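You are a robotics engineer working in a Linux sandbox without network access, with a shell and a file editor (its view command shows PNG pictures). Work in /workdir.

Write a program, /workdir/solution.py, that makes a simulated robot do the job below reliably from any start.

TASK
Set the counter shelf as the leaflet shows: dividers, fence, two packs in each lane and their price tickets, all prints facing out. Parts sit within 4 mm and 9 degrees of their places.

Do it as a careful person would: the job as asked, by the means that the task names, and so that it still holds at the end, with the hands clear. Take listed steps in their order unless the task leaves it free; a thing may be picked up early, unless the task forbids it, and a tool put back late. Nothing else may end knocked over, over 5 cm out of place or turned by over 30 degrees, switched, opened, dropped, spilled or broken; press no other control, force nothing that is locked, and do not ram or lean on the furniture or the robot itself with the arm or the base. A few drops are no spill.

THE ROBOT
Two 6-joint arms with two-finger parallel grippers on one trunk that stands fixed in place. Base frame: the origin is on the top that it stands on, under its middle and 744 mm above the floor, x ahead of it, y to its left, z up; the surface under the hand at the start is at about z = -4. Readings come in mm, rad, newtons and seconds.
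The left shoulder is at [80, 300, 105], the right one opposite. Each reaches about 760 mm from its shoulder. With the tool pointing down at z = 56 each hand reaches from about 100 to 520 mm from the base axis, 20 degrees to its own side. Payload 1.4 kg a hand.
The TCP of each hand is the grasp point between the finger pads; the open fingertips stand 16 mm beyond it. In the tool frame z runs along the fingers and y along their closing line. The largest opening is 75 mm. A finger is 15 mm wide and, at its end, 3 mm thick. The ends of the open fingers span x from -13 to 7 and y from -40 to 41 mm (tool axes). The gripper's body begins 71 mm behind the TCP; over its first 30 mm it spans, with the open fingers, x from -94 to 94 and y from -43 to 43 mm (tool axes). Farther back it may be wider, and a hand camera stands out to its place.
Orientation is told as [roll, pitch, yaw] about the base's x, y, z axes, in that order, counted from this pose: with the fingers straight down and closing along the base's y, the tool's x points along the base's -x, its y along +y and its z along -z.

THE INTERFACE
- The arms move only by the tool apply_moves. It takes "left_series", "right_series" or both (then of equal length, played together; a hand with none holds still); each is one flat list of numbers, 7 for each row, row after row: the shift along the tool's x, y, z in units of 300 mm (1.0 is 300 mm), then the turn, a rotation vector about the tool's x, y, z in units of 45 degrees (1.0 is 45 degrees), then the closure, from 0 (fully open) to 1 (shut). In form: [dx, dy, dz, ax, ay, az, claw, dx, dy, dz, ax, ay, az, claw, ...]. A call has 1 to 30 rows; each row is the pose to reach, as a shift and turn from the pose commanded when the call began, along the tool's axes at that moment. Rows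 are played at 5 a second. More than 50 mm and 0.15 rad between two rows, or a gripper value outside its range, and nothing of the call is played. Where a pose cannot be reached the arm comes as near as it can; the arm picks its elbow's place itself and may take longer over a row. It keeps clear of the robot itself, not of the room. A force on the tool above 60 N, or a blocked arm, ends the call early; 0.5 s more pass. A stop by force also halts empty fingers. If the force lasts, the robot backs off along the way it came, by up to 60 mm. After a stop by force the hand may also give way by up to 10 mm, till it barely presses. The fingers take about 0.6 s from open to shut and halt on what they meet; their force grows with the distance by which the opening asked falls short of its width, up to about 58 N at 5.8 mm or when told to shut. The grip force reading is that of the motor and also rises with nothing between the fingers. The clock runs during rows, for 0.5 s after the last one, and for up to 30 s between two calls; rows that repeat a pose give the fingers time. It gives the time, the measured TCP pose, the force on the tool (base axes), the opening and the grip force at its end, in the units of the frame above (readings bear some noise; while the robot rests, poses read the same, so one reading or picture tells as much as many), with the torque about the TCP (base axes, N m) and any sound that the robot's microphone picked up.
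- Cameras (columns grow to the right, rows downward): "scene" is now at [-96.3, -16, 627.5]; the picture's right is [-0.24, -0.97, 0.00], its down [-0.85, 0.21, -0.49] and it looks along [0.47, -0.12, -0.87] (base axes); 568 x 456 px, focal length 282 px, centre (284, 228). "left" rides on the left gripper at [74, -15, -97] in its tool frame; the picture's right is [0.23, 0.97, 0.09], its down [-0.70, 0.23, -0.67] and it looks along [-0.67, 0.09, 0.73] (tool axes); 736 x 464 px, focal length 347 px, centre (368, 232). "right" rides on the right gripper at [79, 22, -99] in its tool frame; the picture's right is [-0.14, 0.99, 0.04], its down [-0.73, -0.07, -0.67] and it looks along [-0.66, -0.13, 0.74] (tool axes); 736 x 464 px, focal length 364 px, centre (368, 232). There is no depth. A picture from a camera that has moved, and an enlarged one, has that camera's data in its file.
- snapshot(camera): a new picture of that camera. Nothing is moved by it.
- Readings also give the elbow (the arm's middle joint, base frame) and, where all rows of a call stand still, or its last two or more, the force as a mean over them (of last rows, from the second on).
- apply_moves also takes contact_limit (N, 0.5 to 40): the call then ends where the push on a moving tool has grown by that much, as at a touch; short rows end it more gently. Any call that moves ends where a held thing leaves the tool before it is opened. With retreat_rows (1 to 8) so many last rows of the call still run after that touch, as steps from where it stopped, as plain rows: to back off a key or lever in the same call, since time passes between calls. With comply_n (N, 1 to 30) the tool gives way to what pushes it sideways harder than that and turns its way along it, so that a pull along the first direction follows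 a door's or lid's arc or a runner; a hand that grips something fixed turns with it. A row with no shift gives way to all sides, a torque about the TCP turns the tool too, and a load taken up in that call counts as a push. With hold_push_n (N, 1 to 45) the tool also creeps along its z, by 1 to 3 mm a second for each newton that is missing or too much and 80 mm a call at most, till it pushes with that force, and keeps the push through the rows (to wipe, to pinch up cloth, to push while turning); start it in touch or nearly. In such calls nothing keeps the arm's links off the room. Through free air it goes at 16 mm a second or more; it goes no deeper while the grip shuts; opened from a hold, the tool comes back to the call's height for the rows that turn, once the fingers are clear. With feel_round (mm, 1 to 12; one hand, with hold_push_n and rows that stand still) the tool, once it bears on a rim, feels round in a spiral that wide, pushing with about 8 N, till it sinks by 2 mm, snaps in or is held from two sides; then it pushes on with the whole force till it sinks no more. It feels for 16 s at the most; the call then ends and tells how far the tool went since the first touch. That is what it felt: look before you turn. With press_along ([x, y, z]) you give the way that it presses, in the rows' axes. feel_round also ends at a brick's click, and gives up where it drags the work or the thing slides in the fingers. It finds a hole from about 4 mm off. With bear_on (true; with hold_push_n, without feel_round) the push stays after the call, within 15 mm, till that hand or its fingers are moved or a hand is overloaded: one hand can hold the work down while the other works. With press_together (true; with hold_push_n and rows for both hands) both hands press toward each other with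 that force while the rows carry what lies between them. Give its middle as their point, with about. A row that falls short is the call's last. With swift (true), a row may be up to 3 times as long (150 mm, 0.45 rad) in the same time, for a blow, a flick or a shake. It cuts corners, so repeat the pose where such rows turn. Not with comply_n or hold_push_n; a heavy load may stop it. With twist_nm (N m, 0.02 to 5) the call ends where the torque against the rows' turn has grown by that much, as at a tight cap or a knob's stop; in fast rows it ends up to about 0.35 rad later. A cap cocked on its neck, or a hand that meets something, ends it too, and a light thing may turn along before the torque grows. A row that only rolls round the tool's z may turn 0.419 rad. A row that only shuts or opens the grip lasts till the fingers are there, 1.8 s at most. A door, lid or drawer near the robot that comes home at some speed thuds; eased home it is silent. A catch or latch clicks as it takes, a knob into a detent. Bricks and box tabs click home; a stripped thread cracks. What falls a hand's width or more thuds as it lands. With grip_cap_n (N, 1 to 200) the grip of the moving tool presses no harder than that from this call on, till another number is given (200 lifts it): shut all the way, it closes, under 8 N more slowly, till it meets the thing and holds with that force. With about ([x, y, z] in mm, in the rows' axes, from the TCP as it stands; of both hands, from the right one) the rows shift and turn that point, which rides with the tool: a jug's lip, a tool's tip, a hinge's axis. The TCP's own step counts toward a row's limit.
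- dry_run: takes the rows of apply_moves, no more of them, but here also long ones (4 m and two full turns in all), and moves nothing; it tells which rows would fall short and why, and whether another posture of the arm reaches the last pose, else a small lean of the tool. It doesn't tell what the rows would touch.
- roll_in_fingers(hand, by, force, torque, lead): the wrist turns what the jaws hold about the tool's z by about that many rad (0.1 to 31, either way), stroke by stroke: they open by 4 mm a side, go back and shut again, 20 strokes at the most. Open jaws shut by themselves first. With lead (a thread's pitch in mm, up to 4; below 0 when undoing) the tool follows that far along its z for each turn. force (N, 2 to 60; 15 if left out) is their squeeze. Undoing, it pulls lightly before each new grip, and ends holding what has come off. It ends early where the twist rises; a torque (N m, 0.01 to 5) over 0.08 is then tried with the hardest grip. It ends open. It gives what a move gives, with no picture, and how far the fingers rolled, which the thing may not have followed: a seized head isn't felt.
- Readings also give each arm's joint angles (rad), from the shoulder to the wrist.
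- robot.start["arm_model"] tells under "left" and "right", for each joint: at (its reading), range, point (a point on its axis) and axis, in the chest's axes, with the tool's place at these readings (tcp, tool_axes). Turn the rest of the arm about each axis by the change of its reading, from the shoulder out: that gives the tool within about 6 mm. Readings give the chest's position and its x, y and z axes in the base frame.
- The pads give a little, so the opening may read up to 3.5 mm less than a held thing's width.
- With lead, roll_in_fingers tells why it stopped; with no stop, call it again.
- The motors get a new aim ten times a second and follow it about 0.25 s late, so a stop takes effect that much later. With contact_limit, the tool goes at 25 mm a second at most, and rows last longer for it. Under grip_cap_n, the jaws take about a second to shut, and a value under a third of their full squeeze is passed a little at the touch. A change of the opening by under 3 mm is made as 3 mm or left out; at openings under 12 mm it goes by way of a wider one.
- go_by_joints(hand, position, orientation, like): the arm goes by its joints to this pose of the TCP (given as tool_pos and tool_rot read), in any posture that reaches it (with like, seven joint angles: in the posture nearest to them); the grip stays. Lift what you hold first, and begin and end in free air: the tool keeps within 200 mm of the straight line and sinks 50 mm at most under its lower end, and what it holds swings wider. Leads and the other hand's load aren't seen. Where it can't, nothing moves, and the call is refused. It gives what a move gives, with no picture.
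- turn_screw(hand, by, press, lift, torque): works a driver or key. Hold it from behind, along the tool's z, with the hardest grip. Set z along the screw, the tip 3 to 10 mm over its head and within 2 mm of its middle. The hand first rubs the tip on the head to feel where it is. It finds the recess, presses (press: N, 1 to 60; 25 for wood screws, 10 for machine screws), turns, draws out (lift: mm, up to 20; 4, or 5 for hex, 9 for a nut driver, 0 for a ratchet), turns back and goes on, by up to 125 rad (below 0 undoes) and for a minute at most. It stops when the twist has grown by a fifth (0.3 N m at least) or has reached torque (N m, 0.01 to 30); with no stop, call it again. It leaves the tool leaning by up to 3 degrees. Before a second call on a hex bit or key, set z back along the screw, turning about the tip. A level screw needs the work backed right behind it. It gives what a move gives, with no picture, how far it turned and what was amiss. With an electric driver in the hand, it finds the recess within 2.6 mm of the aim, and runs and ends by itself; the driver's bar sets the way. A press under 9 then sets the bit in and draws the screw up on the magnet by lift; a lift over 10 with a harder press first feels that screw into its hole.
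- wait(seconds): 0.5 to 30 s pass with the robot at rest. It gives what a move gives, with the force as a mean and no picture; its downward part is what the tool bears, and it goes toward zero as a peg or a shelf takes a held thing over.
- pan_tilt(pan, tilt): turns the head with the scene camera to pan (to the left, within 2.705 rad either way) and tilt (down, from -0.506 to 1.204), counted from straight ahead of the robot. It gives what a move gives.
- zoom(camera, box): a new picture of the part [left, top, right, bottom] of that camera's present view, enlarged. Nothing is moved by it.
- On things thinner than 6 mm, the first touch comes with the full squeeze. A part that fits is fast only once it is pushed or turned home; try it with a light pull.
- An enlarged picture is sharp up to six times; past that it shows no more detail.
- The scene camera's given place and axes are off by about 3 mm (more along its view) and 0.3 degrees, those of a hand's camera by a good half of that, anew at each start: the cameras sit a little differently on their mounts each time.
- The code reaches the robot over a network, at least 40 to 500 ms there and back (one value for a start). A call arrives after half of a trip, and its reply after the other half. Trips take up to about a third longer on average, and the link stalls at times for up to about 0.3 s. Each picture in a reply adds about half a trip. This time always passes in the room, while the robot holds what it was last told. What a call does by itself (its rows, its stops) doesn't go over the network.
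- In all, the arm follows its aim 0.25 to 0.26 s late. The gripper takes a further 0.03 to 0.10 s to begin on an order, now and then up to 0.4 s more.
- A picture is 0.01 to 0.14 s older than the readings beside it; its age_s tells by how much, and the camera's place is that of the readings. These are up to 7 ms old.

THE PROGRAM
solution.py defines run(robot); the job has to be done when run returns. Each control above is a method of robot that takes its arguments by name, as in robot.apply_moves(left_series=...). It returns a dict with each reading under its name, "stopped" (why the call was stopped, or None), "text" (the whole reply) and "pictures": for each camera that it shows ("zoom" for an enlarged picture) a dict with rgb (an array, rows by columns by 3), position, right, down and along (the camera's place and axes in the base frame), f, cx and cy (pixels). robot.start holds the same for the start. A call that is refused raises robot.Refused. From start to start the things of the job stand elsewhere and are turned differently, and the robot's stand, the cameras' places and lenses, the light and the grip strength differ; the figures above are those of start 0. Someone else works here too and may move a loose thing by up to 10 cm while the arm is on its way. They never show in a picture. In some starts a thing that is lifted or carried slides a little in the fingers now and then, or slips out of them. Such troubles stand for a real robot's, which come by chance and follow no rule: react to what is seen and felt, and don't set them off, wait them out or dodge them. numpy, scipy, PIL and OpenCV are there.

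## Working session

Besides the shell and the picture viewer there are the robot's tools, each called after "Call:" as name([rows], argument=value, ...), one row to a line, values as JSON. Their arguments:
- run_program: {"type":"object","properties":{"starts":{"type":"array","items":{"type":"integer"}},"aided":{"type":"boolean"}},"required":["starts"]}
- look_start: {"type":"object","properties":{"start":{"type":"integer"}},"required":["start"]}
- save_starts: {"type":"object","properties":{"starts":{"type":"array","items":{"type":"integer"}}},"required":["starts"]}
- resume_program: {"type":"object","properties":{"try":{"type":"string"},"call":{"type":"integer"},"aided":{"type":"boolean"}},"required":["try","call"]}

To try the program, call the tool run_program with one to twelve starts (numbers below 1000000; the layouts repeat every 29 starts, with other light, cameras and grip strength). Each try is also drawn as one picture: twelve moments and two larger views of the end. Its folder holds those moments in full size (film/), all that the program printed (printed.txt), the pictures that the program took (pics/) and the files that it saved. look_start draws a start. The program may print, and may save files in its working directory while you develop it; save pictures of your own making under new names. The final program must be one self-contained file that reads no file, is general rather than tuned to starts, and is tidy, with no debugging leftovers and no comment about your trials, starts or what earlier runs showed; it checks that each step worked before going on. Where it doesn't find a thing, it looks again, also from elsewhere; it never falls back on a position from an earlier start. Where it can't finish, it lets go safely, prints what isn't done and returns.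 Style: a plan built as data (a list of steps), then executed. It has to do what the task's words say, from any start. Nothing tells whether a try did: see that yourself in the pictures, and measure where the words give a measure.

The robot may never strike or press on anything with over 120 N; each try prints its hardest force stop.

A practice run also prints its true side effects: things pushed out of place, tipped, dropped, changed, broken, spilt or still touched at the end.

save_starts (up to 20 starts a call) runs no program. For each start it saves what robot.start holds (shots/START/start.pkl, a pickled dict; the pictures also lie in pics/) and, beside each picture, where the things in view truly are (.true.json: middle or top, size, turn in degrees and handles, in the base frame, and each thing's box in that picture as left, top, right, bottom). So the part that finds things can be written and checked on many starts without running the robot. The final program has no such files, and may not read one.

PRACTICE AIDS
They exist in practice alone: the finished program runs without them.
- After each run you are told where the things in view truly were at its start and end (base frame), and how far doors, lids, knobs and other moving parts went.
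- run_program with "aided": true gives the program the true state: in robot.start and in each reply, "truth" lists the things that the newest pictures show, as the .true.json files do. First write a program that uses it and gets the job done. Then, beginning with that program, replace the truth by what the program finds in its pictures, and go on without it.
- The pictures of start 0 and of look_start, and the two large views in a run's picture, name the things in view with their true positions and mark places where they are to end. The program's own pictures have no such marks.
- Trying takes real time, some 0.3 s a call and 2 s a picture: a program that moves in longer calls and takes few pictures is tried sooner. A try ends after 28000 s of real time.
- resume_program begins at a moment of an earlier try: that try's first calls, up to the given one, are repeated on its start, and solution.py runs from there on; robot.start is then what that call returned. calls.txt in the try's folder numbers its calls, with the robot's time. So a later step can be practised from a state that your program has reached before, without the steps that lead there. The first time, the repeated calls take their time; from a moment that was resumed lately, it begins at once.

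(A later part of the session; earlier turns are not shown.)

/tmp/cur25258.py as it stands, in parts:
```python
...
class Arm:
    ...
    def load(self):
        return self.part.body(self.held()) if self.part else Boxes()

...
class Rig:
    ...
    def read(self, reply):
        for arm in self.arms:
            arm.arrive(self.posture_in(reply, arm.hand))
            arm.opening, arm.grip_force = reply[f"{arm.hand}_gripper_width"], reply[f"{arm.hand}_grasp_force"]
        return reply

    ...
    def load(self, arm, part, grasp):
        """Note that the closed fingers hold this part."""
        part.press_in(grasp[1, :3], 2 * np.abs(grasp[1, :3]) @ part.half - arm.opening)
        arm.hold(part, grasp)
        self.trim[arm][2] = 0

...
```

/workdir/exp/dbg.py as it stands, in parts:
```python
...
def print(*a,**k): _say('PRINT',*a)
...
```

```bash
cd /workdir && ls runs/073_start136 runs/073_start136/film | head -40; cat > /tmp/end73.py <<'EOF'
import numpy as np
R = {
136: ((347,1,-71), dict(div=[(389,-56,36,-71),(345,72,36,-71),(367,8,36,-71)], fence=[(320,-9,30,-71)], red=[(314,99,52,-72),(355,111,52,-72)], yel=[(337,34,60,-71),(376,47,60,-72)], blu=[(399,-16,56,-71),(360,-31,56,-71)], ora=[(420,-81,58,-71),(380,-94,58,-72)], tk=[(258,78,30,-71),(281,15,30,-71),(302,-50,30,-71)])),
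137: ((321,-160,-89), dict(div=[(344,-226,28,-89),(343,-160,28,-89),(342,-93,28,-89)], fence=[(293,-161,23,-89)], red=[(362,-60,44,-89),(320,-60,44,-89)], yel=[(363,-126,52,-89),(321,-128,52,-89)], blu=[(322,-193,48,-90),(364,-192,48,-89)], ora=[(364,-258,50,-89),(324,-260,50,-89)], tk=[(261,-62,23,-89),(263,-129,23,-89),(264,-194,23,-89)])),
138: ((293,113,-95), dict(div=[(320,176,32,-94),(315,112,32,-94),(309,47,32,-95)], fence=[(266,116,26,-95)], red=[(302,210,47,-94),(342,207,47,-94)], yel=[(336,142,55,-95),(296,145,55,-95)], blu=[(291,80,51,-95),(332,77,51,-94)], ora=[(285,16,53,-95),(327,13,53,-94)], tk=[(244,214,26,-94),(239,149,26,-94),(235,85,26,-94)])),
139: ((314,-103,-83), dict(div=[(345,-168,31,-83),(337,-100,31,-83),(329,-32,31,-83)], fence=[(286,-106,25,-83)], red=[(346,4,47,-84),(302,-1,47,-84)], yel=[(354,-63,55,-83),(311,-69,55,-83)], blu=[(319,-137,51,-83),(361,-131,51,-83)], ora=[(368,-199,53,-83),(327,-203,53,-84)], tk=[(243,-8,25,-83),(252,-76,25,-83),(259,-143,25,-84)])),
140: ((335,-24,-96), dict(div=[(359,-27,38,-96),(365,44,38,-96),(351,-98,38,-96)], fence=[(305,-21,31,-96)], red=[(346,83,55,-96),(393,78,55,-96)], yel=[(339,12,63,-96),(385,7,63,-96)], blu=[(332,-62,59,-97),(376,-65,59,-95)], ora=[(368,-136,61,-96),(323,-131,61,-96)], tk=[(285,90,31,-96),(277,18,31,-97),(269,-54,31,-96)])),
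141: ((390,-92,-68), dict(div=[(435,-149,35,-68),(410,-84,35,-68),(384,-18,35,-68)], fence=[(363,-103,28,-68)], red=[(350,6,51,-69),(391,24,51,-68)], yel=[(418,-42,59,-68),(377,-59,59,-69)], blu=[(444,-108,55,-68),(404,-125,55,-69)], ora=[(470,-172,57,-69),(430,-189,57,-68)], tk=[(294,-17,28,-68),(320,-82,28,-68),(346,-147,28,-68)])),
142: ((363,-88,-94), dict(div=[(381,-161,34,86),(387,-89,34,86),(391,-18,34,-94)], fence=[(333,-86,27,-94)], red=[(416,17,51,-95),(371,20,51,-94)], yel=[(365,-53,59,-94),(412,-55,59,-94)], blu=[(360,-124,55,-94),(406,-126,55,-95)], ora=[(356,-194,57,-95),(401,-197,57,-94)], tk=[(308,23,27,-94),(304,-48,27,-94),(299,-119,27,-94)])),
143: ((324,97,-100), dict(div=[(360,163,37,-101),(347,92,37,-100),(333,22,37,-100)], fence=[(294,103,31,-100)], red=[(388,192,54,-101),(344,202,54,-100)], yel=[(375,123,62,-101),(332,132,62,-101)], blu=[(318,61,58,-101),(362,53,58,-101)], ora=[(349,-18,60,-100),(305,-9,60,-101)], tk=[(282,213,31,-100),(269,143,31,-100),(256,72,31,-100)])),
144: ((396,-121,-177), dict(div=[(329,-145,31,-177),(464,-140,31,-177),(397,-143,31,-177)], fence=[(394,-93,25,-177)], red=[(496,-116,47,-177),(498,-159,47,-177)], yel=[(430,-161,55,-178),(430,-120,55,-178)], blu=[(361,-122,51,-178),(365,-164,51,180)], ora=[(296,-168,53,-178),(296,-127,53,-176)], tk=[(493,-58,25,-177),(426,-61,25,-177),(359,-65,25,-177)])),
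145: ((297,-156,176), dict(div=[(360,-181,33,176),(231,-172,33,176),(296,-176,33,176)], fence=[(299,-129,27,176)], red=[(390,-202,48,176),(393,-161,48,176)], yel=[(329,-158,55,176),(327,-199,55,176)], blu=[(262,-194,51,176),(265,-154,51,176)], ora=[(202,-149,53,176),(199,-190,53,176)], tk=[(397,-106,27,176),(332,-102,27,176),(268,-98,27,176)])),
146: ((345,-63,129), dict(div=[(285,-22,40,129),(329,-77,40,129),(372,-132,40,129)], fence=[(368,-44,34,-51)], red=[(411,-145,56,129),(377,-173,56,129)], yel=[(367,-91,65,129),(333,-119,65,129)], blu=[(323,-37,61,129),(290,-65,61,129)], ora=[(245,-10,63,129),(279,17,63,128)], tk=[(459,-106,34,129),(415,-52,34,129),(371,2,34,129)])),
147: ((367,-149,103), dict(div=[(331,-92,29,103)], fence=[(393,-143,23,103)], red=[(349,-250,44,103),(389,-242,44,103)], yel=[(334,-189,51,103),(374,-180,51,104)], blu=[(319,-128,47,104),(359,-118,47,104)], ora=[(303,-65,49,103),(342,-56,49,104)], tk=[(443,-229,23,103),(428,-167,23,104),(413,-105,23,103),(398,-43,23,104)])),
}
for n,(s,d) in R.items():
    a=np.radians(s[2]); c,sn=np.cos(a),np.sin(a)
    print(n)
    for k,v in d.items():
        out=[]
        for x,y,z,t in v:
            dx,dy=x-s[0],y-s[1]
            out.append((round(c*dx+sn*dy,1), round(-sn*dx+c*dy,1), (t-s[2]+180)%360-180))
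        print('   ',k,' '.join('(%6.1f %6.1f %4d)'%o for o in sorted(out)))
EOF
python3 /tmp/end73.py
```

```text
runs/073_start136:
calls.txt
film
film.png
pics
printed.txt
solution.py

runs/073_start136/film:
00_0s.png
01_42s.png
02_115s.png
03_177s.png
04_260s.png
05_480s.png
06_568s.png
07_745s.png
08_882s.png
09_1032s.png
10_1235s.png
11_1350s.png
136
    div ( -67.8   21.2    0) (  -0.1   21.2    0) (  67.6   21.2    0)
    fence (   0.7  -28.8    0)
    red (-103.4    0.7   -1) (-101.4   43.4   -1)
    yel ( -34.5    1.3    0) ( -34.1   42.4   -1)
    blu (  33.0   43.6    0) (  34.5    1.9    0)
    ora ( 100.6    0.3   -1) ( 101.3   42.3    0)
    tk (-101.8  -59.1    0) ( -34.7  -57.8    0) (  33.6  -59.2    0)
137
    div ( -66.6   22.2    0) (   0.4   22.0    0) (  66.4   21.8    0)
    fence (   0.5  -28.0    0)
    red (-100.0    0.7    0) ( -99.3   42.7    0)
    yel ( -33.3   42.6    0) ( -32.0    0.6    0)
    blu (  32.7   42.4    0) (  33.0    0.4   -1)
    ora (  98.7   41.3    0) ( 100.0    1.3    0)
    tk ( -99.0  -58.3    0) ( -32.0  -57.5    0) (  33.0  -57.6    0)
138
    div ( -65.1   21.4    1) (  -0.9   22.0    1) (  64.4   21.7    0)
    fence (  -0.6  -27.2    0)
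    red ( -97.9   40.6    1) ( -97.4    0.5    1)
    yel ( -32.6   40.3    0) ( -32.1    0.2    0)
    blu (  32.5   42.0    1) (  33.0    0.9    0)
    ora (  96.7   42.6    1) (  97.3    0.5    0)
    tk ( -96.3  -57.6    1) ( -31.2  -56.9    1) (  32.9  -55.3    1)
139
    div ( -68.6   23.5    0) (  -0.2   23.2    0) (  68.3   22.8    0)
    fence (  -0.4  -28.2    0)
    red (-102.7    0.5   -1) (-102.3   44.8   -1)
    yel ( -34.8   44.6    0) ( -34.1    1.2    0)
    blu (  33.5   43.2    0) (  34.4    0.8    0)
    ora ( 100.8    0.7   -1) ( 101.9   41.9    0)
    tk (-102.9  -58.9    0) ( -34.4  -58.2    0) (  33.0  -59.5   -1)
140
    div ( -70.8   22.7    0) (   0.5   24.2    0) (  71.9   23.6    0)
    fence (   0.2  -30.1    0)
    red (-107.6   -0.2    0) (-107.5   47.0    0)
    yel ( -36.2    0.2    0) ( -36.1   46.5    0)
    blu (  36.5   45.1    1) (  38.1    1.0   -1)
    ora ( 107.7   -0.7    0) ( 107.9   44.5    0)
    tk (-108.1  -61.6    0) ( -35.7  -62.1   -1) (  36.7  -62.5    0)
141
    div ( -70.9   22.2    0) (   0.1   21.5    0) (  69.7   20.4    0)
    fence (   0.1  -29.2    0)
    red (-107.2   44.4    0) (-105.8   -0.4   -1)
    yel ( -35.9   44.7    0) ( -35.5    0.3   -1)
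    blu (  35.1   44.1    0) (  35.8    0.6   -1)
    ora ( 104.1   44.2   -1) ( 104.9    0.8    0)
    tk (-105.5  -60.9    0) ( -35.5  -61.2    0) (  34.5  -61.4    0)
142
    div ( -71.8   23.0    0) (  -0.7   24.0 -180) (  71.6   23.0 -180)
    fence (   0.1  -30.1    0)
    red (-108.4   45.5   -1) (-108.3    0.4    0)
    yel ( -36.3   46.6    0) ( -35.1   -0.4    0)
    blu (  34.9   45.5   -1) (  36.1   -0.5    0)
    ora ( 106.1   45.5    0) ( 106.2    0.4   -1)
    tk (-106.9  -62.6    0) ( -35.8  -61.6    0) (  35.4  -61.7    0)
143
    div ( -71.2   24.0   -1) (   0.9   23.5    0) (  72.3   21.9    0)
    fence (  -0.7  -30.6    0)
    red (-106.9    1.5    0) (-104.7   46.5   -1)
    yel ( -35.9    1.8   -1) ( -34.5   45.7   -1)
    blu (  36.5    0.3   -1) (  36.7   45.1   -1)
    ora ( 107.7   -0.3   -1) ( 108.9   44.6    0)
    tk (-106.9  -61.5    0) ( -35.8  -62.2    0) (  36.4  -62.6    0)
144
    div ( -66.9   22.5    0) (   0.2   22.0    0) (  68.2   20.5    0)
    fence (   0.5  -28.1    0)
    red (-100.1    0.2    0) ( -99.9   43.3    0)
    yel ( -34.0    0.8   -1) ( -31.9   41.7   -1)
    blu (  33.2   41.3   -3) (  35.0   -0.8   -1)
    ora ( 100.2    0.8    1) ( 102.3   41.7   -1)
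    tk (-100.2  -57.8    0) ( -33.1  -58.3    0) (  34.0  -57.9    0)
145
    div ( -64.6   20.5    0) (  -0.4   20.0    0) (  64.7   20.6    0)
    fence (  -0.1  -27.1    0)
    red ( -96.1   -1.7    0) ( -96.0   39.4    0)
    yel ( -32.9   40.8    0) ( -32.1   -0.2    0)
    blu (  32.1    0.2    0) (  32.3   40.3    0)
    ora (  95.3   -0.4    0) (  95.4   40.8    0)
    tk ( -96.3  -56.9    0) ( -31.1  -56.3    0) (  33.0  -55.8    0)
146
    div ( -70.6   22.4    0) (  -0.8   21.2    0) (  69.6   20.8    0)
    fence (   0.3  -29.8 -180)
    red (-105.6   44.4    0) (-105.3    0.3    0)
    yel ( -36.0   44.6    0) ( -35.6    0.5    0)
    blu (  33.1   44.0    0) (  34.1    0.7    0)
    ora ( 103.7    0.9   -1) ( 104.1   44.4    0)
    tk (-105.2  -61.5    0) ( -35.5  -61.3    0) (  34.2  -61.1    0)
147
    div (  63.6   22.3    0)
    fence (  -0.0  -26.7    0)
    red ( -95.6   -0.5    0) ( -94.4   40.3    0)
    yel ( -31.8    0.2    1) ( -31.6   41.2    0)
    blu (  31.3   42.0    1) (  32.0    0.8    1)
    ora (  96.2    3.4    1) (  96.2   43.5    0)
    tk ( -95.0  -56.1    0) ( -31.3  -55.4    1) (  32.5  -54.7    0) (  96.3  -54.1    1)
```

View /workdir/runs/073_start146/film.png

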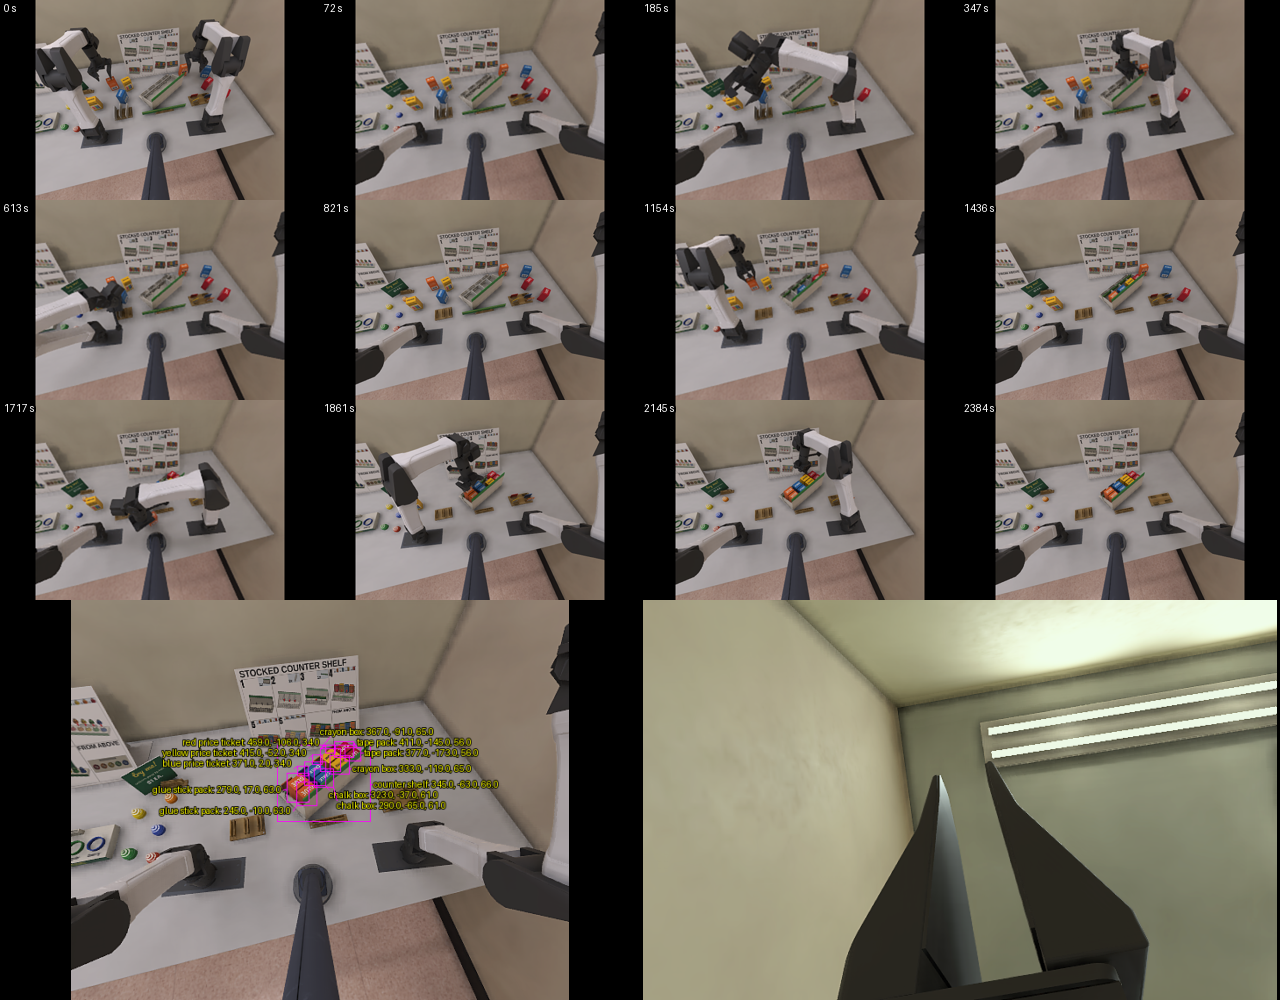

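```bash
cd /workdir && cat dev/spot.py; sed -n 1,80p solution.py; grep -n -i "leaflet\|lane" solution.py | head -60
```

```text
"""spot.py run x y z radius n [t0 t1]: crops round a point from the pictures that show it"""
import sys,glob,json,cv2,numpy as np
D='/workdir/runs/'+sys.argv[1]; P=np.array(sys.argv[2:5],float); R=float(sys.argv[5]); N=int(sys.argv[6])
t0,t1=(float(sys.argv[7]),float(sys.argv[8])) if len(sys.argv)>8 else (0,1e9)
L=[l.split() for l in open(D+'/calls.txt') if l[0].isdigit()]; shots=[(int(w[0]),float(w[1])) for w in L if w[3] in('snapshot','zoom')]
n=lambda f:int(f.split('/')[-1].split('_')[0]); fs=[f for f in sorted(glob.glob(D+'/pics/*.png'),key=n) if n(f)>0]
out=[]
for f,(c,t) in zip(fs,shots):
    if not t0<=t<=t1 or (len(sys.argv)>9 and sys.argv[9] not in f): continue
    try: j=json.load(open(f[:-4]+'.json'))
    except Exception: continue
    d=P-j['position']; z=d@j['along']
    if z<20: continue
    u,v,r=j['cx']+j['f']*(d@j['right'])/z,j['cy']+j['f']*(d@j['down'])/z,j['f']*R/z
    W,H=(736,464) if 'zoom' not in f and 'scene' not in f else (568,456)
    if r>25 and 5<u<W-5 and 5<v<H-5: out.append((f,c,t,u,v,r))
print(len(out)); out=[out[int(k)] for k in np.unique(np.linspace(0,len(out)-1,N).round())]; ims=[]
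for f,c,t,u,v,r in out:
    s=100/r; i=cv2.warpAffine(cv2.imread(f),np.array([[s,0,100-s*u],[0,s,100-s*v]]),(200,200),flags=cv2.INTER_CUBIC)
    cv2.putText(i,f'c{c} {t:.0f}',(2,14),0,.5,(0,0,255),2); ims.append(i)
ims+=[0*ims[0]]*(-len(ims)%8)
cv2.imwrite('/workdir/v/a.png',np.vstack([np.hstack(ims[k:k+8]) for k in range(0,len(ims),8)]))
"""Set up the counter shelf as its leaflet shows: dividers, fence, packs and price tickets.

The things are found by fitting their edges to the pictures, and each arm learns from its own camera where it truly
is. The plan, at the end of this file, is a list of steps, one for each part. A step is done by one or more moves:
a part that can't go straight to its place is first left on a free spot and taken anew. Each part is looked at after
it is let go, and the whole shelf after each stage; what has fallen or shifted is looked for and put right.
"""

import itertools
import math
import re
from contextlib import suppress
from dataclasses import dataclass
from functools import cache, cached_property

import cv2
import numpy as np
from scipy import ndimage
from scipy.spatial.transform import Rotation


# ---------------------------------------------------------------------------
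# Poses and arm kinematics
# ---------------------------------------------------------------------------
# A pose is a 4 x 4 matrix in mm. A posture is (azimuth, shoulder, elbow, wrist
# pitch, wrist yaw, roll), counted the same way for both arms.

HANDS = ("left", "right")
ARM_BASE = {"left": np.array([60.0, 300.0, 105.0]), "right": np.array([60.0, -300.0, 105.0])}
SHOULDER_OUT, UPPER_ARM, FOREARM, FOREARM_BEND, WRIST_LINK = 20.0, 264.03, 252.24, 0.2402, 74.0
WRIST_TO_TCP = np.array([44.0, 0.0, 166.3])
Q_LOW = np.array([-2.583, -1.536, 0.42, -1.536, -1.536, -2.059])
Q_HIGH = np.array([2.583, 2.059, 3.054, 1.536, 1.536, 2.059])
# About how far the hand moves for one radian of each joint.
LEVERS = np.array([400.0, 400.0, 320.0, 240.0, 180.0, 120.0])
TOOL_DOWN = np.diag([-1.0, 1.0, -1.0])
UP = np.array([0.0, 0.0, 1.0])


def rot_x(a):
    c, s = math.cos(a), math.sin(a)
    return np.array([[1, 0, 0], [0, c, -s], [0, s, c]])


def rot_y(a):
    c, s = math.cos(a), math.sin(a)
    return np.array([[c, 0, s], [0, 1, 0], [-s, 0, c]])


def rot_z(a):
    c, s = math.cos(a), math.sin(a)
    return np.array([[c, -s, 0], [s, c, 0], [0, 0, 1]])


def rot_of(vector):
    return cv2.Rodrigues(np.asarray(vector, float))[0]


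def vector_of(rotation):
    return Rotation.from_matrix(rotation).as_rotvec()


def pose(position=(0, 0, 0), rotation=np.eye(3)):
    out = np.eye(4)
    out[:3, :3], out[:3, 3] = rotation, position
    return out


def inverse(p):
    return pose(-p[:3, :3].T @ p[:3, 3], p[:3, :3].T)


def apply(p, points):
    return np.asarray(points, float) @ p[:3, :3].T + p[:3, 3]


def shifted(p, shift):
    return pose(p[:3, 3] + shift, p[:3, :3])


1:"""Set up the counter shelf as its leaflet shows: dividers, fence, packs and price tickets.
106:    plane = rot_z(q[0])
107:    out, side = plane[:, 0], plane[:, 1]
117:    mount = plane @ rot_y(pitch - math.pi) @ rot_x(q[4])
293:# and z up. A part's origin is its middle; the shelf's and the leaflet's lie on the table.
298:LANE_PITCH, SHELF_FLOOR, SEAT_LEVEL, SHELF_TOP, RACK_FLOOR, RACK_TOP = 68.0, 15.0, 16.0, 128.0, 6.0, 19.0
302:LEAFLET_LEAN, LEAFLET_FOOT = math.radians(30), 4.5
336:    for lane in range(4):
337:        slot((lane - 1.5) * LANE_PITCH, TICKET_Y, 23.6, 25.1)
353:    for x in (-LANE_PITCH, 0, LANE_PITCH):
359:def leaflet_shape():
360:    """The leaflet: its outline and the frames of its pictures."""
402:        if kind in ("shelf", "leaflet"):
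403:            self.shape = shelf_shape() if kind == "shelf" else leaflet_shape()
491:        joints, plane = chain(hand, q)[0], rot_z(q[0])
492:        frames.append([pose(joints[k], plane @ rot_y(q[1:k + 1].sum())) for k in range(4)])
906:def find_leaflet(view, overview, shelf):
907:    """The leaflet behind the shelf, and the lanes' colours from left to right as its fourth picture has them."""
908:    leaflet, upright = Thing("leaflet"), rot_z(-math.pi / 2) @ rot_x(-LEAFLET_LEAN)
911:        rough = Fit([overview], leaflet.shape, pose(shelf.at[:3, 3] + (x, y, LEAFLET_FOOT), upright), 1.0,
913:        fits.append(Fit([view], leaflet.shape, rough.at, rough.scale, freedom((5, 5, 0), (0, 0, 0.015), 0.015),
920:            leaflet.at, leaflet.scale = fit.at, fit.scale
921:            return leaflet, [COLOURS[rank] for rank in np.argsort(np.argsort(hues))]
925:def find_walls(view, leaflet, blockers):
926:    """Walls along the table's far and right edges: the clearest long lines behind and beside the leaflet."""
928:    for yaw in yaw_of(leaflet.at) + np.arange(-0.16, 0.161, 0.01):
929:        frame, merit, edges = pose(leaflet.at[:3, 3], rot_z(yaw)), 0.0, []
1115:        self.shelf, self.leaflet, self.sign, self.lanes = Thing("shelf"), Thing("leaflet"), Thing("sign"), None
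1123:        return [thing for thing in (self.shelf, self.leaflet, self.sign, *self.parts) if thing.at is not None]
1200:        """Find the shelf, the leaflet and the walls, as far as they are not known."""
1201:        if not self.lanes:
1207:        if self.shelf.at is not None and not self.lanes:
1208:            leaflet, self.lanes = find_leaflet(view, overview, self.shelf)
1209:            if leaflet:
1210:                self.leaflet = leaflet
1211:                self.walls = find_walls(overview, leaflet, bodies(self.known))
2068:                if world.lanes:
2072:        if not world.lanes:
2073:            raise Setback("the shelf or its leaflet is not to be seen")
2091:        weights[shadow(bodies((world.shelf, world.leaflet)) + world.walls, TABLE)[::10, ::10]] = 0
2191:        things = [thing for thing in world.known if arm.sightings < ENOUGH_SIGHTINGS or thing is not world.leaflet]
2216:            guesses = [before @ pose((x, 0, 0)) for x in (0, -LANE_PITCH, LANE_PITCH)]
2436:        """The fingers bring the part into their middle plane, and leave it as it lies in that plane."""
2528:    def stand_in_lane(self, aside):
2547:        return self.push_into_slot(aside) if site.slotted else self.stand_in_lane(aside)
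2654:def build_plan(lanes):
2655:    """The leaflet's steps. In each row the low packs go first, so that the fingers find room beside the others."""
2656:    lane_x = {colour: (lane - 1.5) * LANE_PITCH for lane, colour in enumerate(lanes)}
2657:    plan = [Step("dividers", "divider", None, x, DIVIDER_Y, math.pi / 2) for x in (-LANE_PITCH, 0, LANE_PITCH)]
2660:        plan += [Step(stage, "pack", colour, lane_x[colour], y) for colour in sorted(lanes, key=PACK_HEIGHT.get)]
2661:    return plan + [Step("tickets", "ticket", colour, lane_x[colour], TICKET_Y) for colour in lanes]
2751:    """Read the leaflet, build the plan from it, and carry that out stage by stage."""
2757:    if not persist(worker, lambda: world.lanes, Worker.survey):
2758:        print("Not done: the shelf and its leaflet were not found, so nothing was moved.")
2760:    plan = build_plan(world.lanes)
2768:    print(f"Not done: {', '.join(undone)}." if undone else "The shelf is set as the leaflet shows.")
```

```bash
cd /workdir && cat > dev/endview.py <<'EOF'
import sys,glob,json,cv2,numpy as np
exec(open('/tmp/end73.py').read().split('for n,(s,d)')[0])
rows=[]
for st,(s,d) in R.items():
    D=f'/workdir/runs/073_start{st}'
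    tk=np.array(d['tk'],float)[:3,:3]; P=tk[2]+(tk[2]-tk[0])/2
    a=np.radians(s[2]); front=np.array([np.sin(a),-np.cos(a),0])
    L=[l.split() for l in open(D+'/calls.txt') if l[0].isdigit()]; shots=[(int(w[0]),float(w[1])) for w in L if w[3] in('snapshot','zoom')]
    n=lambda f:int(f.split('/')[-1].split('_')[0]); fs=[f for f in sorted(glob.glob(D+'/pics/*.png'),key=n) if n(f)>0]
    cand=[]
    for f,(c,t) in list(zip(fs,shots))[::-1][:120]:
        try: j=json.load(open(f[:-4]+'.json'))
        except Exception: continue
        dd=P-j['position']; z=dd@j['along']
        if z<20: continue
        im=cv2.imread(f); H,W=im.shape[:2]
        u,v,r=j['cx']+j['f']*(dd@j['right'])/z,j['cy']+j['f']*(dd@j['down'])/z,j['f']*48/z
        if r>25 and r/2<u<W-r/2 and r/3<v<H-r/3: cand.append((f,c,t,u,v,r,j,j['position'][2]>550))
    ims=[]
    for head in (True,False):
        c_=[c for c in cand if c[7]==head]
        if not c_: ims.append(np.zeros((240,240,3),np.uint8)); continue
        f,c,t,u,v,r,j,_=c_[0]
        sc=120/r; i=cv2.warpAffine(cv2.imread(f),np.array([[sc,0,120-sc*u],[0,sc,120-sc*v]]),(240,240),flags=cv2.INTER_CUBIC)
        cv2.drawMarker(i,(120,120),(255,0,255),cv2.MARKER_CROSS,20,1)
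        cv2.putText(i,f'{st} t{t:.0f}/{float(L[-1][1]):.0f}',(2,14),0,.5,(0,0,255),2); ims.append(i)
    rows.append(np.hstack(ims))
cv2.imwrite('/workdir/v/end73.png',np.vstack([np.hstack(rows[k:k+3]) for k in range(0,12,3)]))
EOF
python3 dev/endview.py; for s in 140 145; do echo == $s; cat runs/073_start$s/printed.txt; done
```

```text
== 140
Setback: the shelf has been moved.
Setback: the fingers don't get round the blue pack.
Setback: the blue pack is not where it was.
Setback: a move was refused: row 1 steps farther than a row can; nothing moved.
The shelf is set as the leaflet shows.
== 145
Setback: the right arm: stopped in row 25 (right hand): the held thing left the tool; the commanded pose is now the measured one.
The yellow pack has slipped out of the fingers.
The shelf is set as the leaflet shows.
```

View /workdir/v/end73.png

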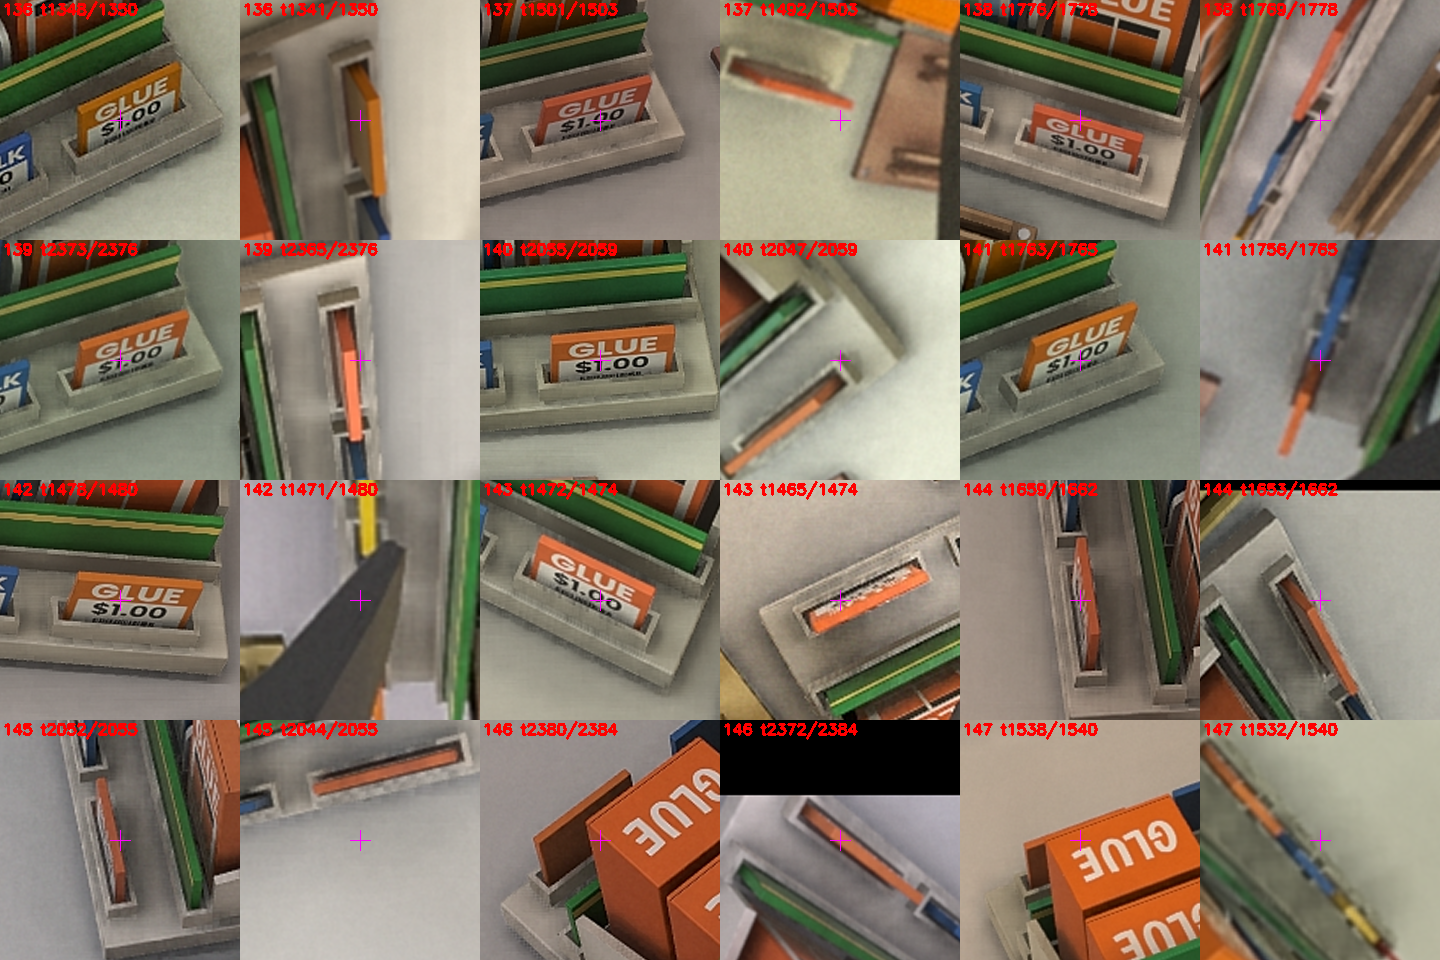

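```bash
cd /workdir && cat > dev/endview2.py <<'EOF'
import sys,glob,json,cv2,numpy as np
def shots_of(st):
    D=f'/workdir/runs/073_start{st}'
    L=[l.split() for l in open(D+'/calls.txt') if l[0].isdigit()]; shots=[(int(w[0]),float(w[1])) for w in L if w[3] in('snapshot','zoom')]
    n=lambda f:int(f.split('/')[-1].split('_')[0]); fs=[f for f in sorted(glob.glob(D+'/pics/*.png'),key=n) if n(f)>0]
    return list(zip(fs,shots))
def crops(st,P,Rr,N):
    out=[]
    for f,(c,t) in shots_of(st):
        if 'zoom' not in f: continue
        j=json.load(open(f[:-4]+'.json'))
        if j['position'][2]<550: continue
        d=np.array(P,float)-j['position']; z=d@j['along']
        u,v,r=j['cx']+j['f']*(d@j['right'])/z,j['cy']+j['f']*(d@j['down'])/z,j['f']*Rr/z
        if r>60 and r*.7<u<568-r*.7 and r*.7<v<456-r*.7: out.append((f,t,u,v,r))
    ims=[]
    ts=np.array([o[1] for o in out])
    for tt in np.linspace(ts[0],ts[-1],N):
        f,t,u,v,r=out[int(np.argmin(abs(ts-tt)))]
        s=140/r; i=cv2.warpAffine(cv2.imread(f),np.array([[s,0,140-s*u],[0,s,140-s*v]]),(280,280),flags=cv2.INTER_CUBIC)
        cv2.putText(i,f'{st} t{t:.0f}',(2,14),0,.5,(0,0,255),2); ims.append(i)
    return ims
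a=crops(147,(365,-180,30),85,10); b=crops(146,(350,-60,35),85,10)
cv2.imwrite('/workdir/v/end73b.png',np.vstack([np.hstack(a[:5]),np.hstack(a[5:]),np.hstack(b[:5])]))
EOF
python3 dev/endview2.py
```

```text
(no output)
```

View /workdir/v/end73b.png

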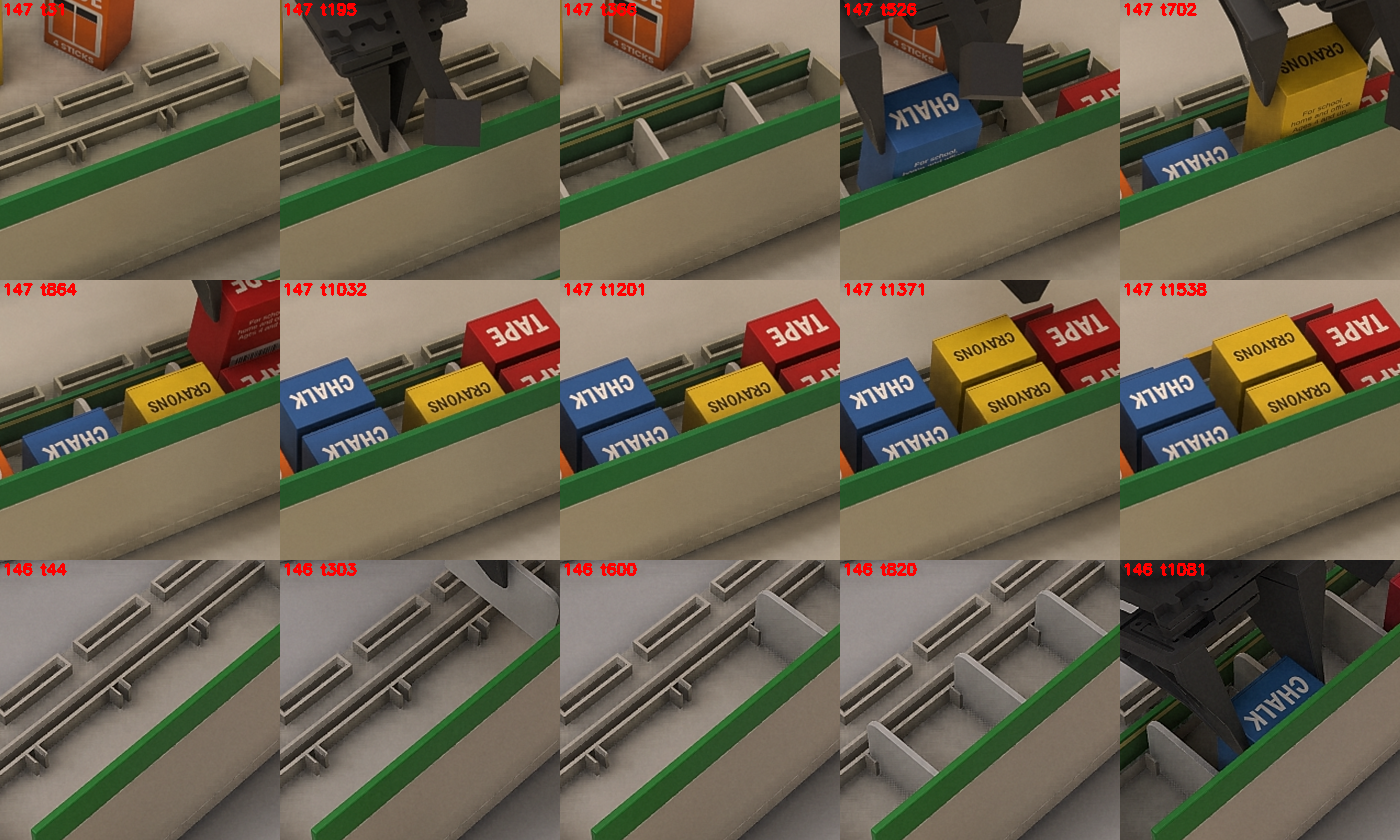

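```bash
cd /workdir && cmp solution.py runs/073_start136/solution.py && echo "same as run"; grep -n -i -E "open\(|imwrite|imread|pickle|truth|debug|TODO|start [0-9]|trial|\.save|np\.load" solution.py; grep -n "print(" solution.py; for s in 136 137 138 139 140 141 142 143 144 145 146 147; do echo "== $s: $(grep -c -i -E 'thud' runs/073_start$s/calls.txt) thuds"; grep -n -i -E "left the tool|thud|refus" runs/073_start$s/calls.txt | cut -c1-220 | head -5; done; head -5 runs/073_start145/calls.txt | cut -c1-200
```

```text
same as run
2605:            print(f"The {arm.part} has slipped out of the fingers.")
2710:        print(f"Setback: {mishap}.")
2758:        print("Not done: the shelf and its leaflet were not found, so nothing was moved.")
2768:    print(f"Not done: {', '.join(undone)}." if undone else "The shelf is set as the leaflet shows.")
== 136: 0 thuds
== 137: 0 thuds
== 138: 0 thuds
== 139: 0 thuds
== 140: 0 thuds
== 141: 0 thuds
== 142: 0 thuds
== 143: 0 thuds
== 144: 0 thuds
== 145: 0 thuds
== 146: 0 thuds
== 147: 0 thuds
1 0.9 s go_by_joints
2 5.8 s apply_moves
3 6.8 s go_by_joints
4 11.6 s apply_moves
5 12.8 s apply_moves
```

View /workdir/runs/073_start145/film.png

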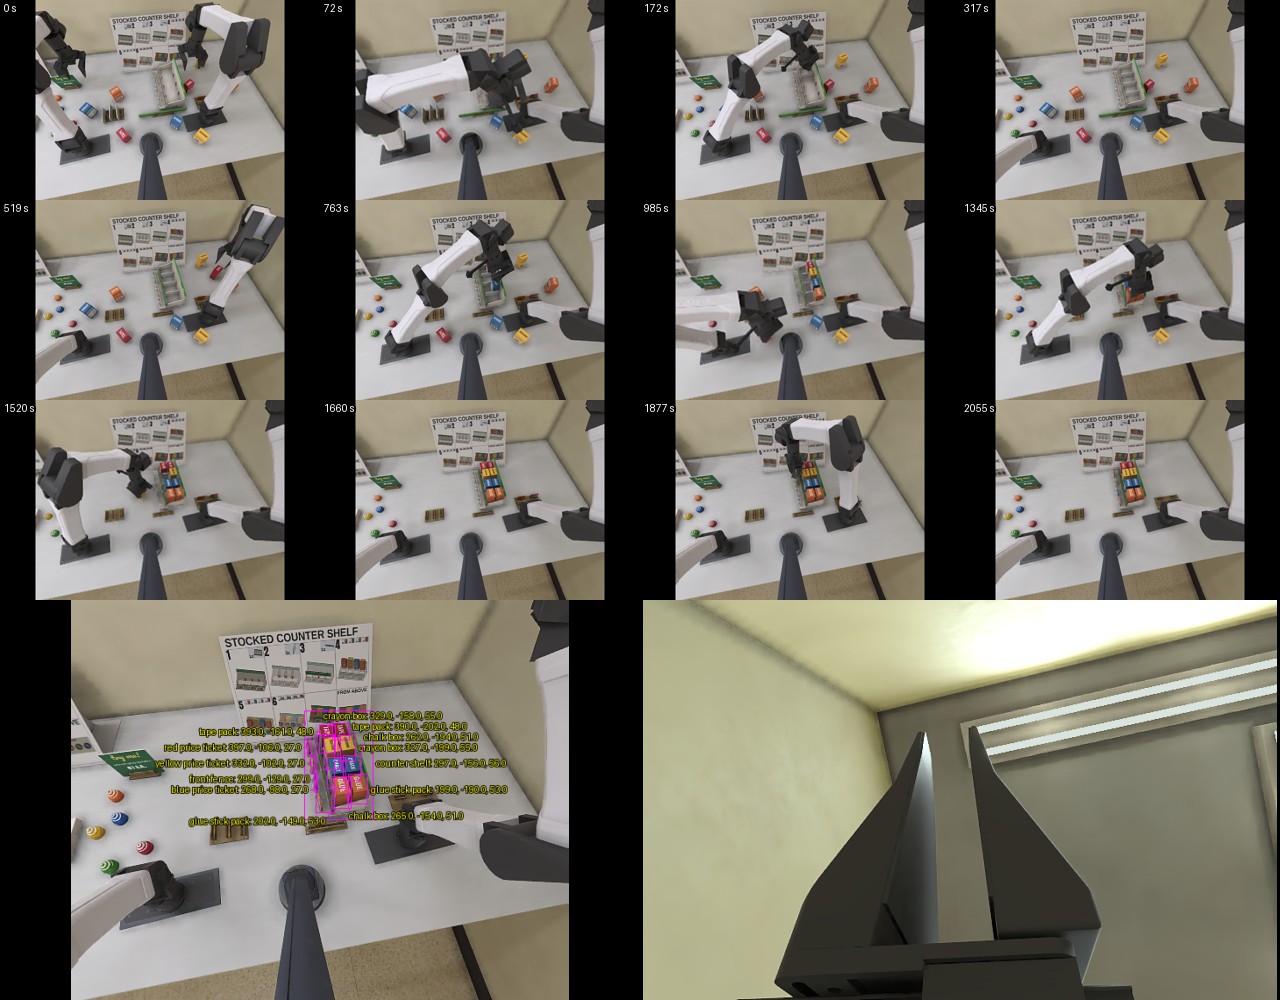

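View /workdir/runs/073_start140/film.png

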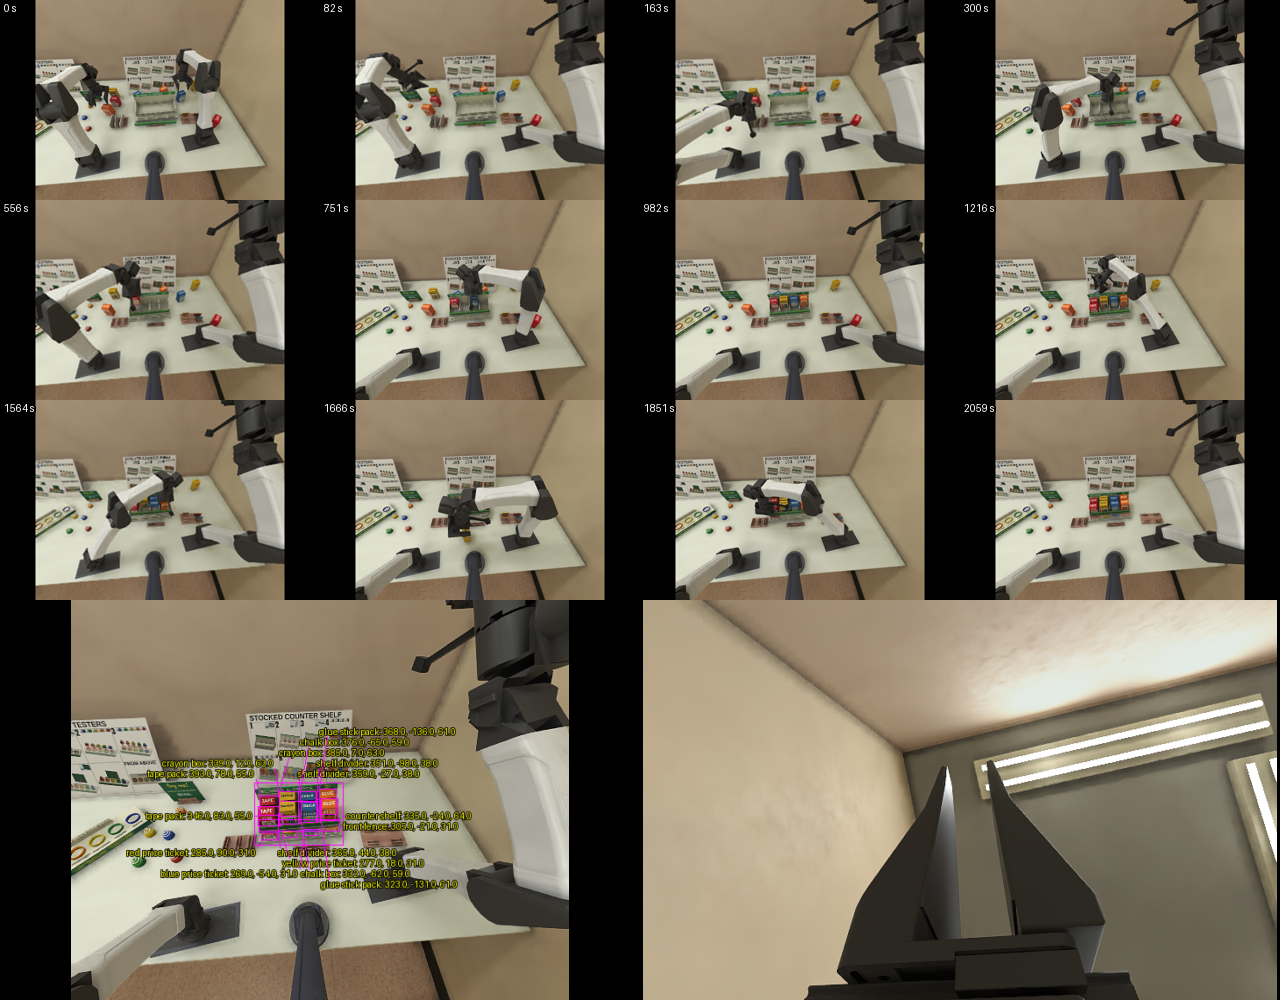

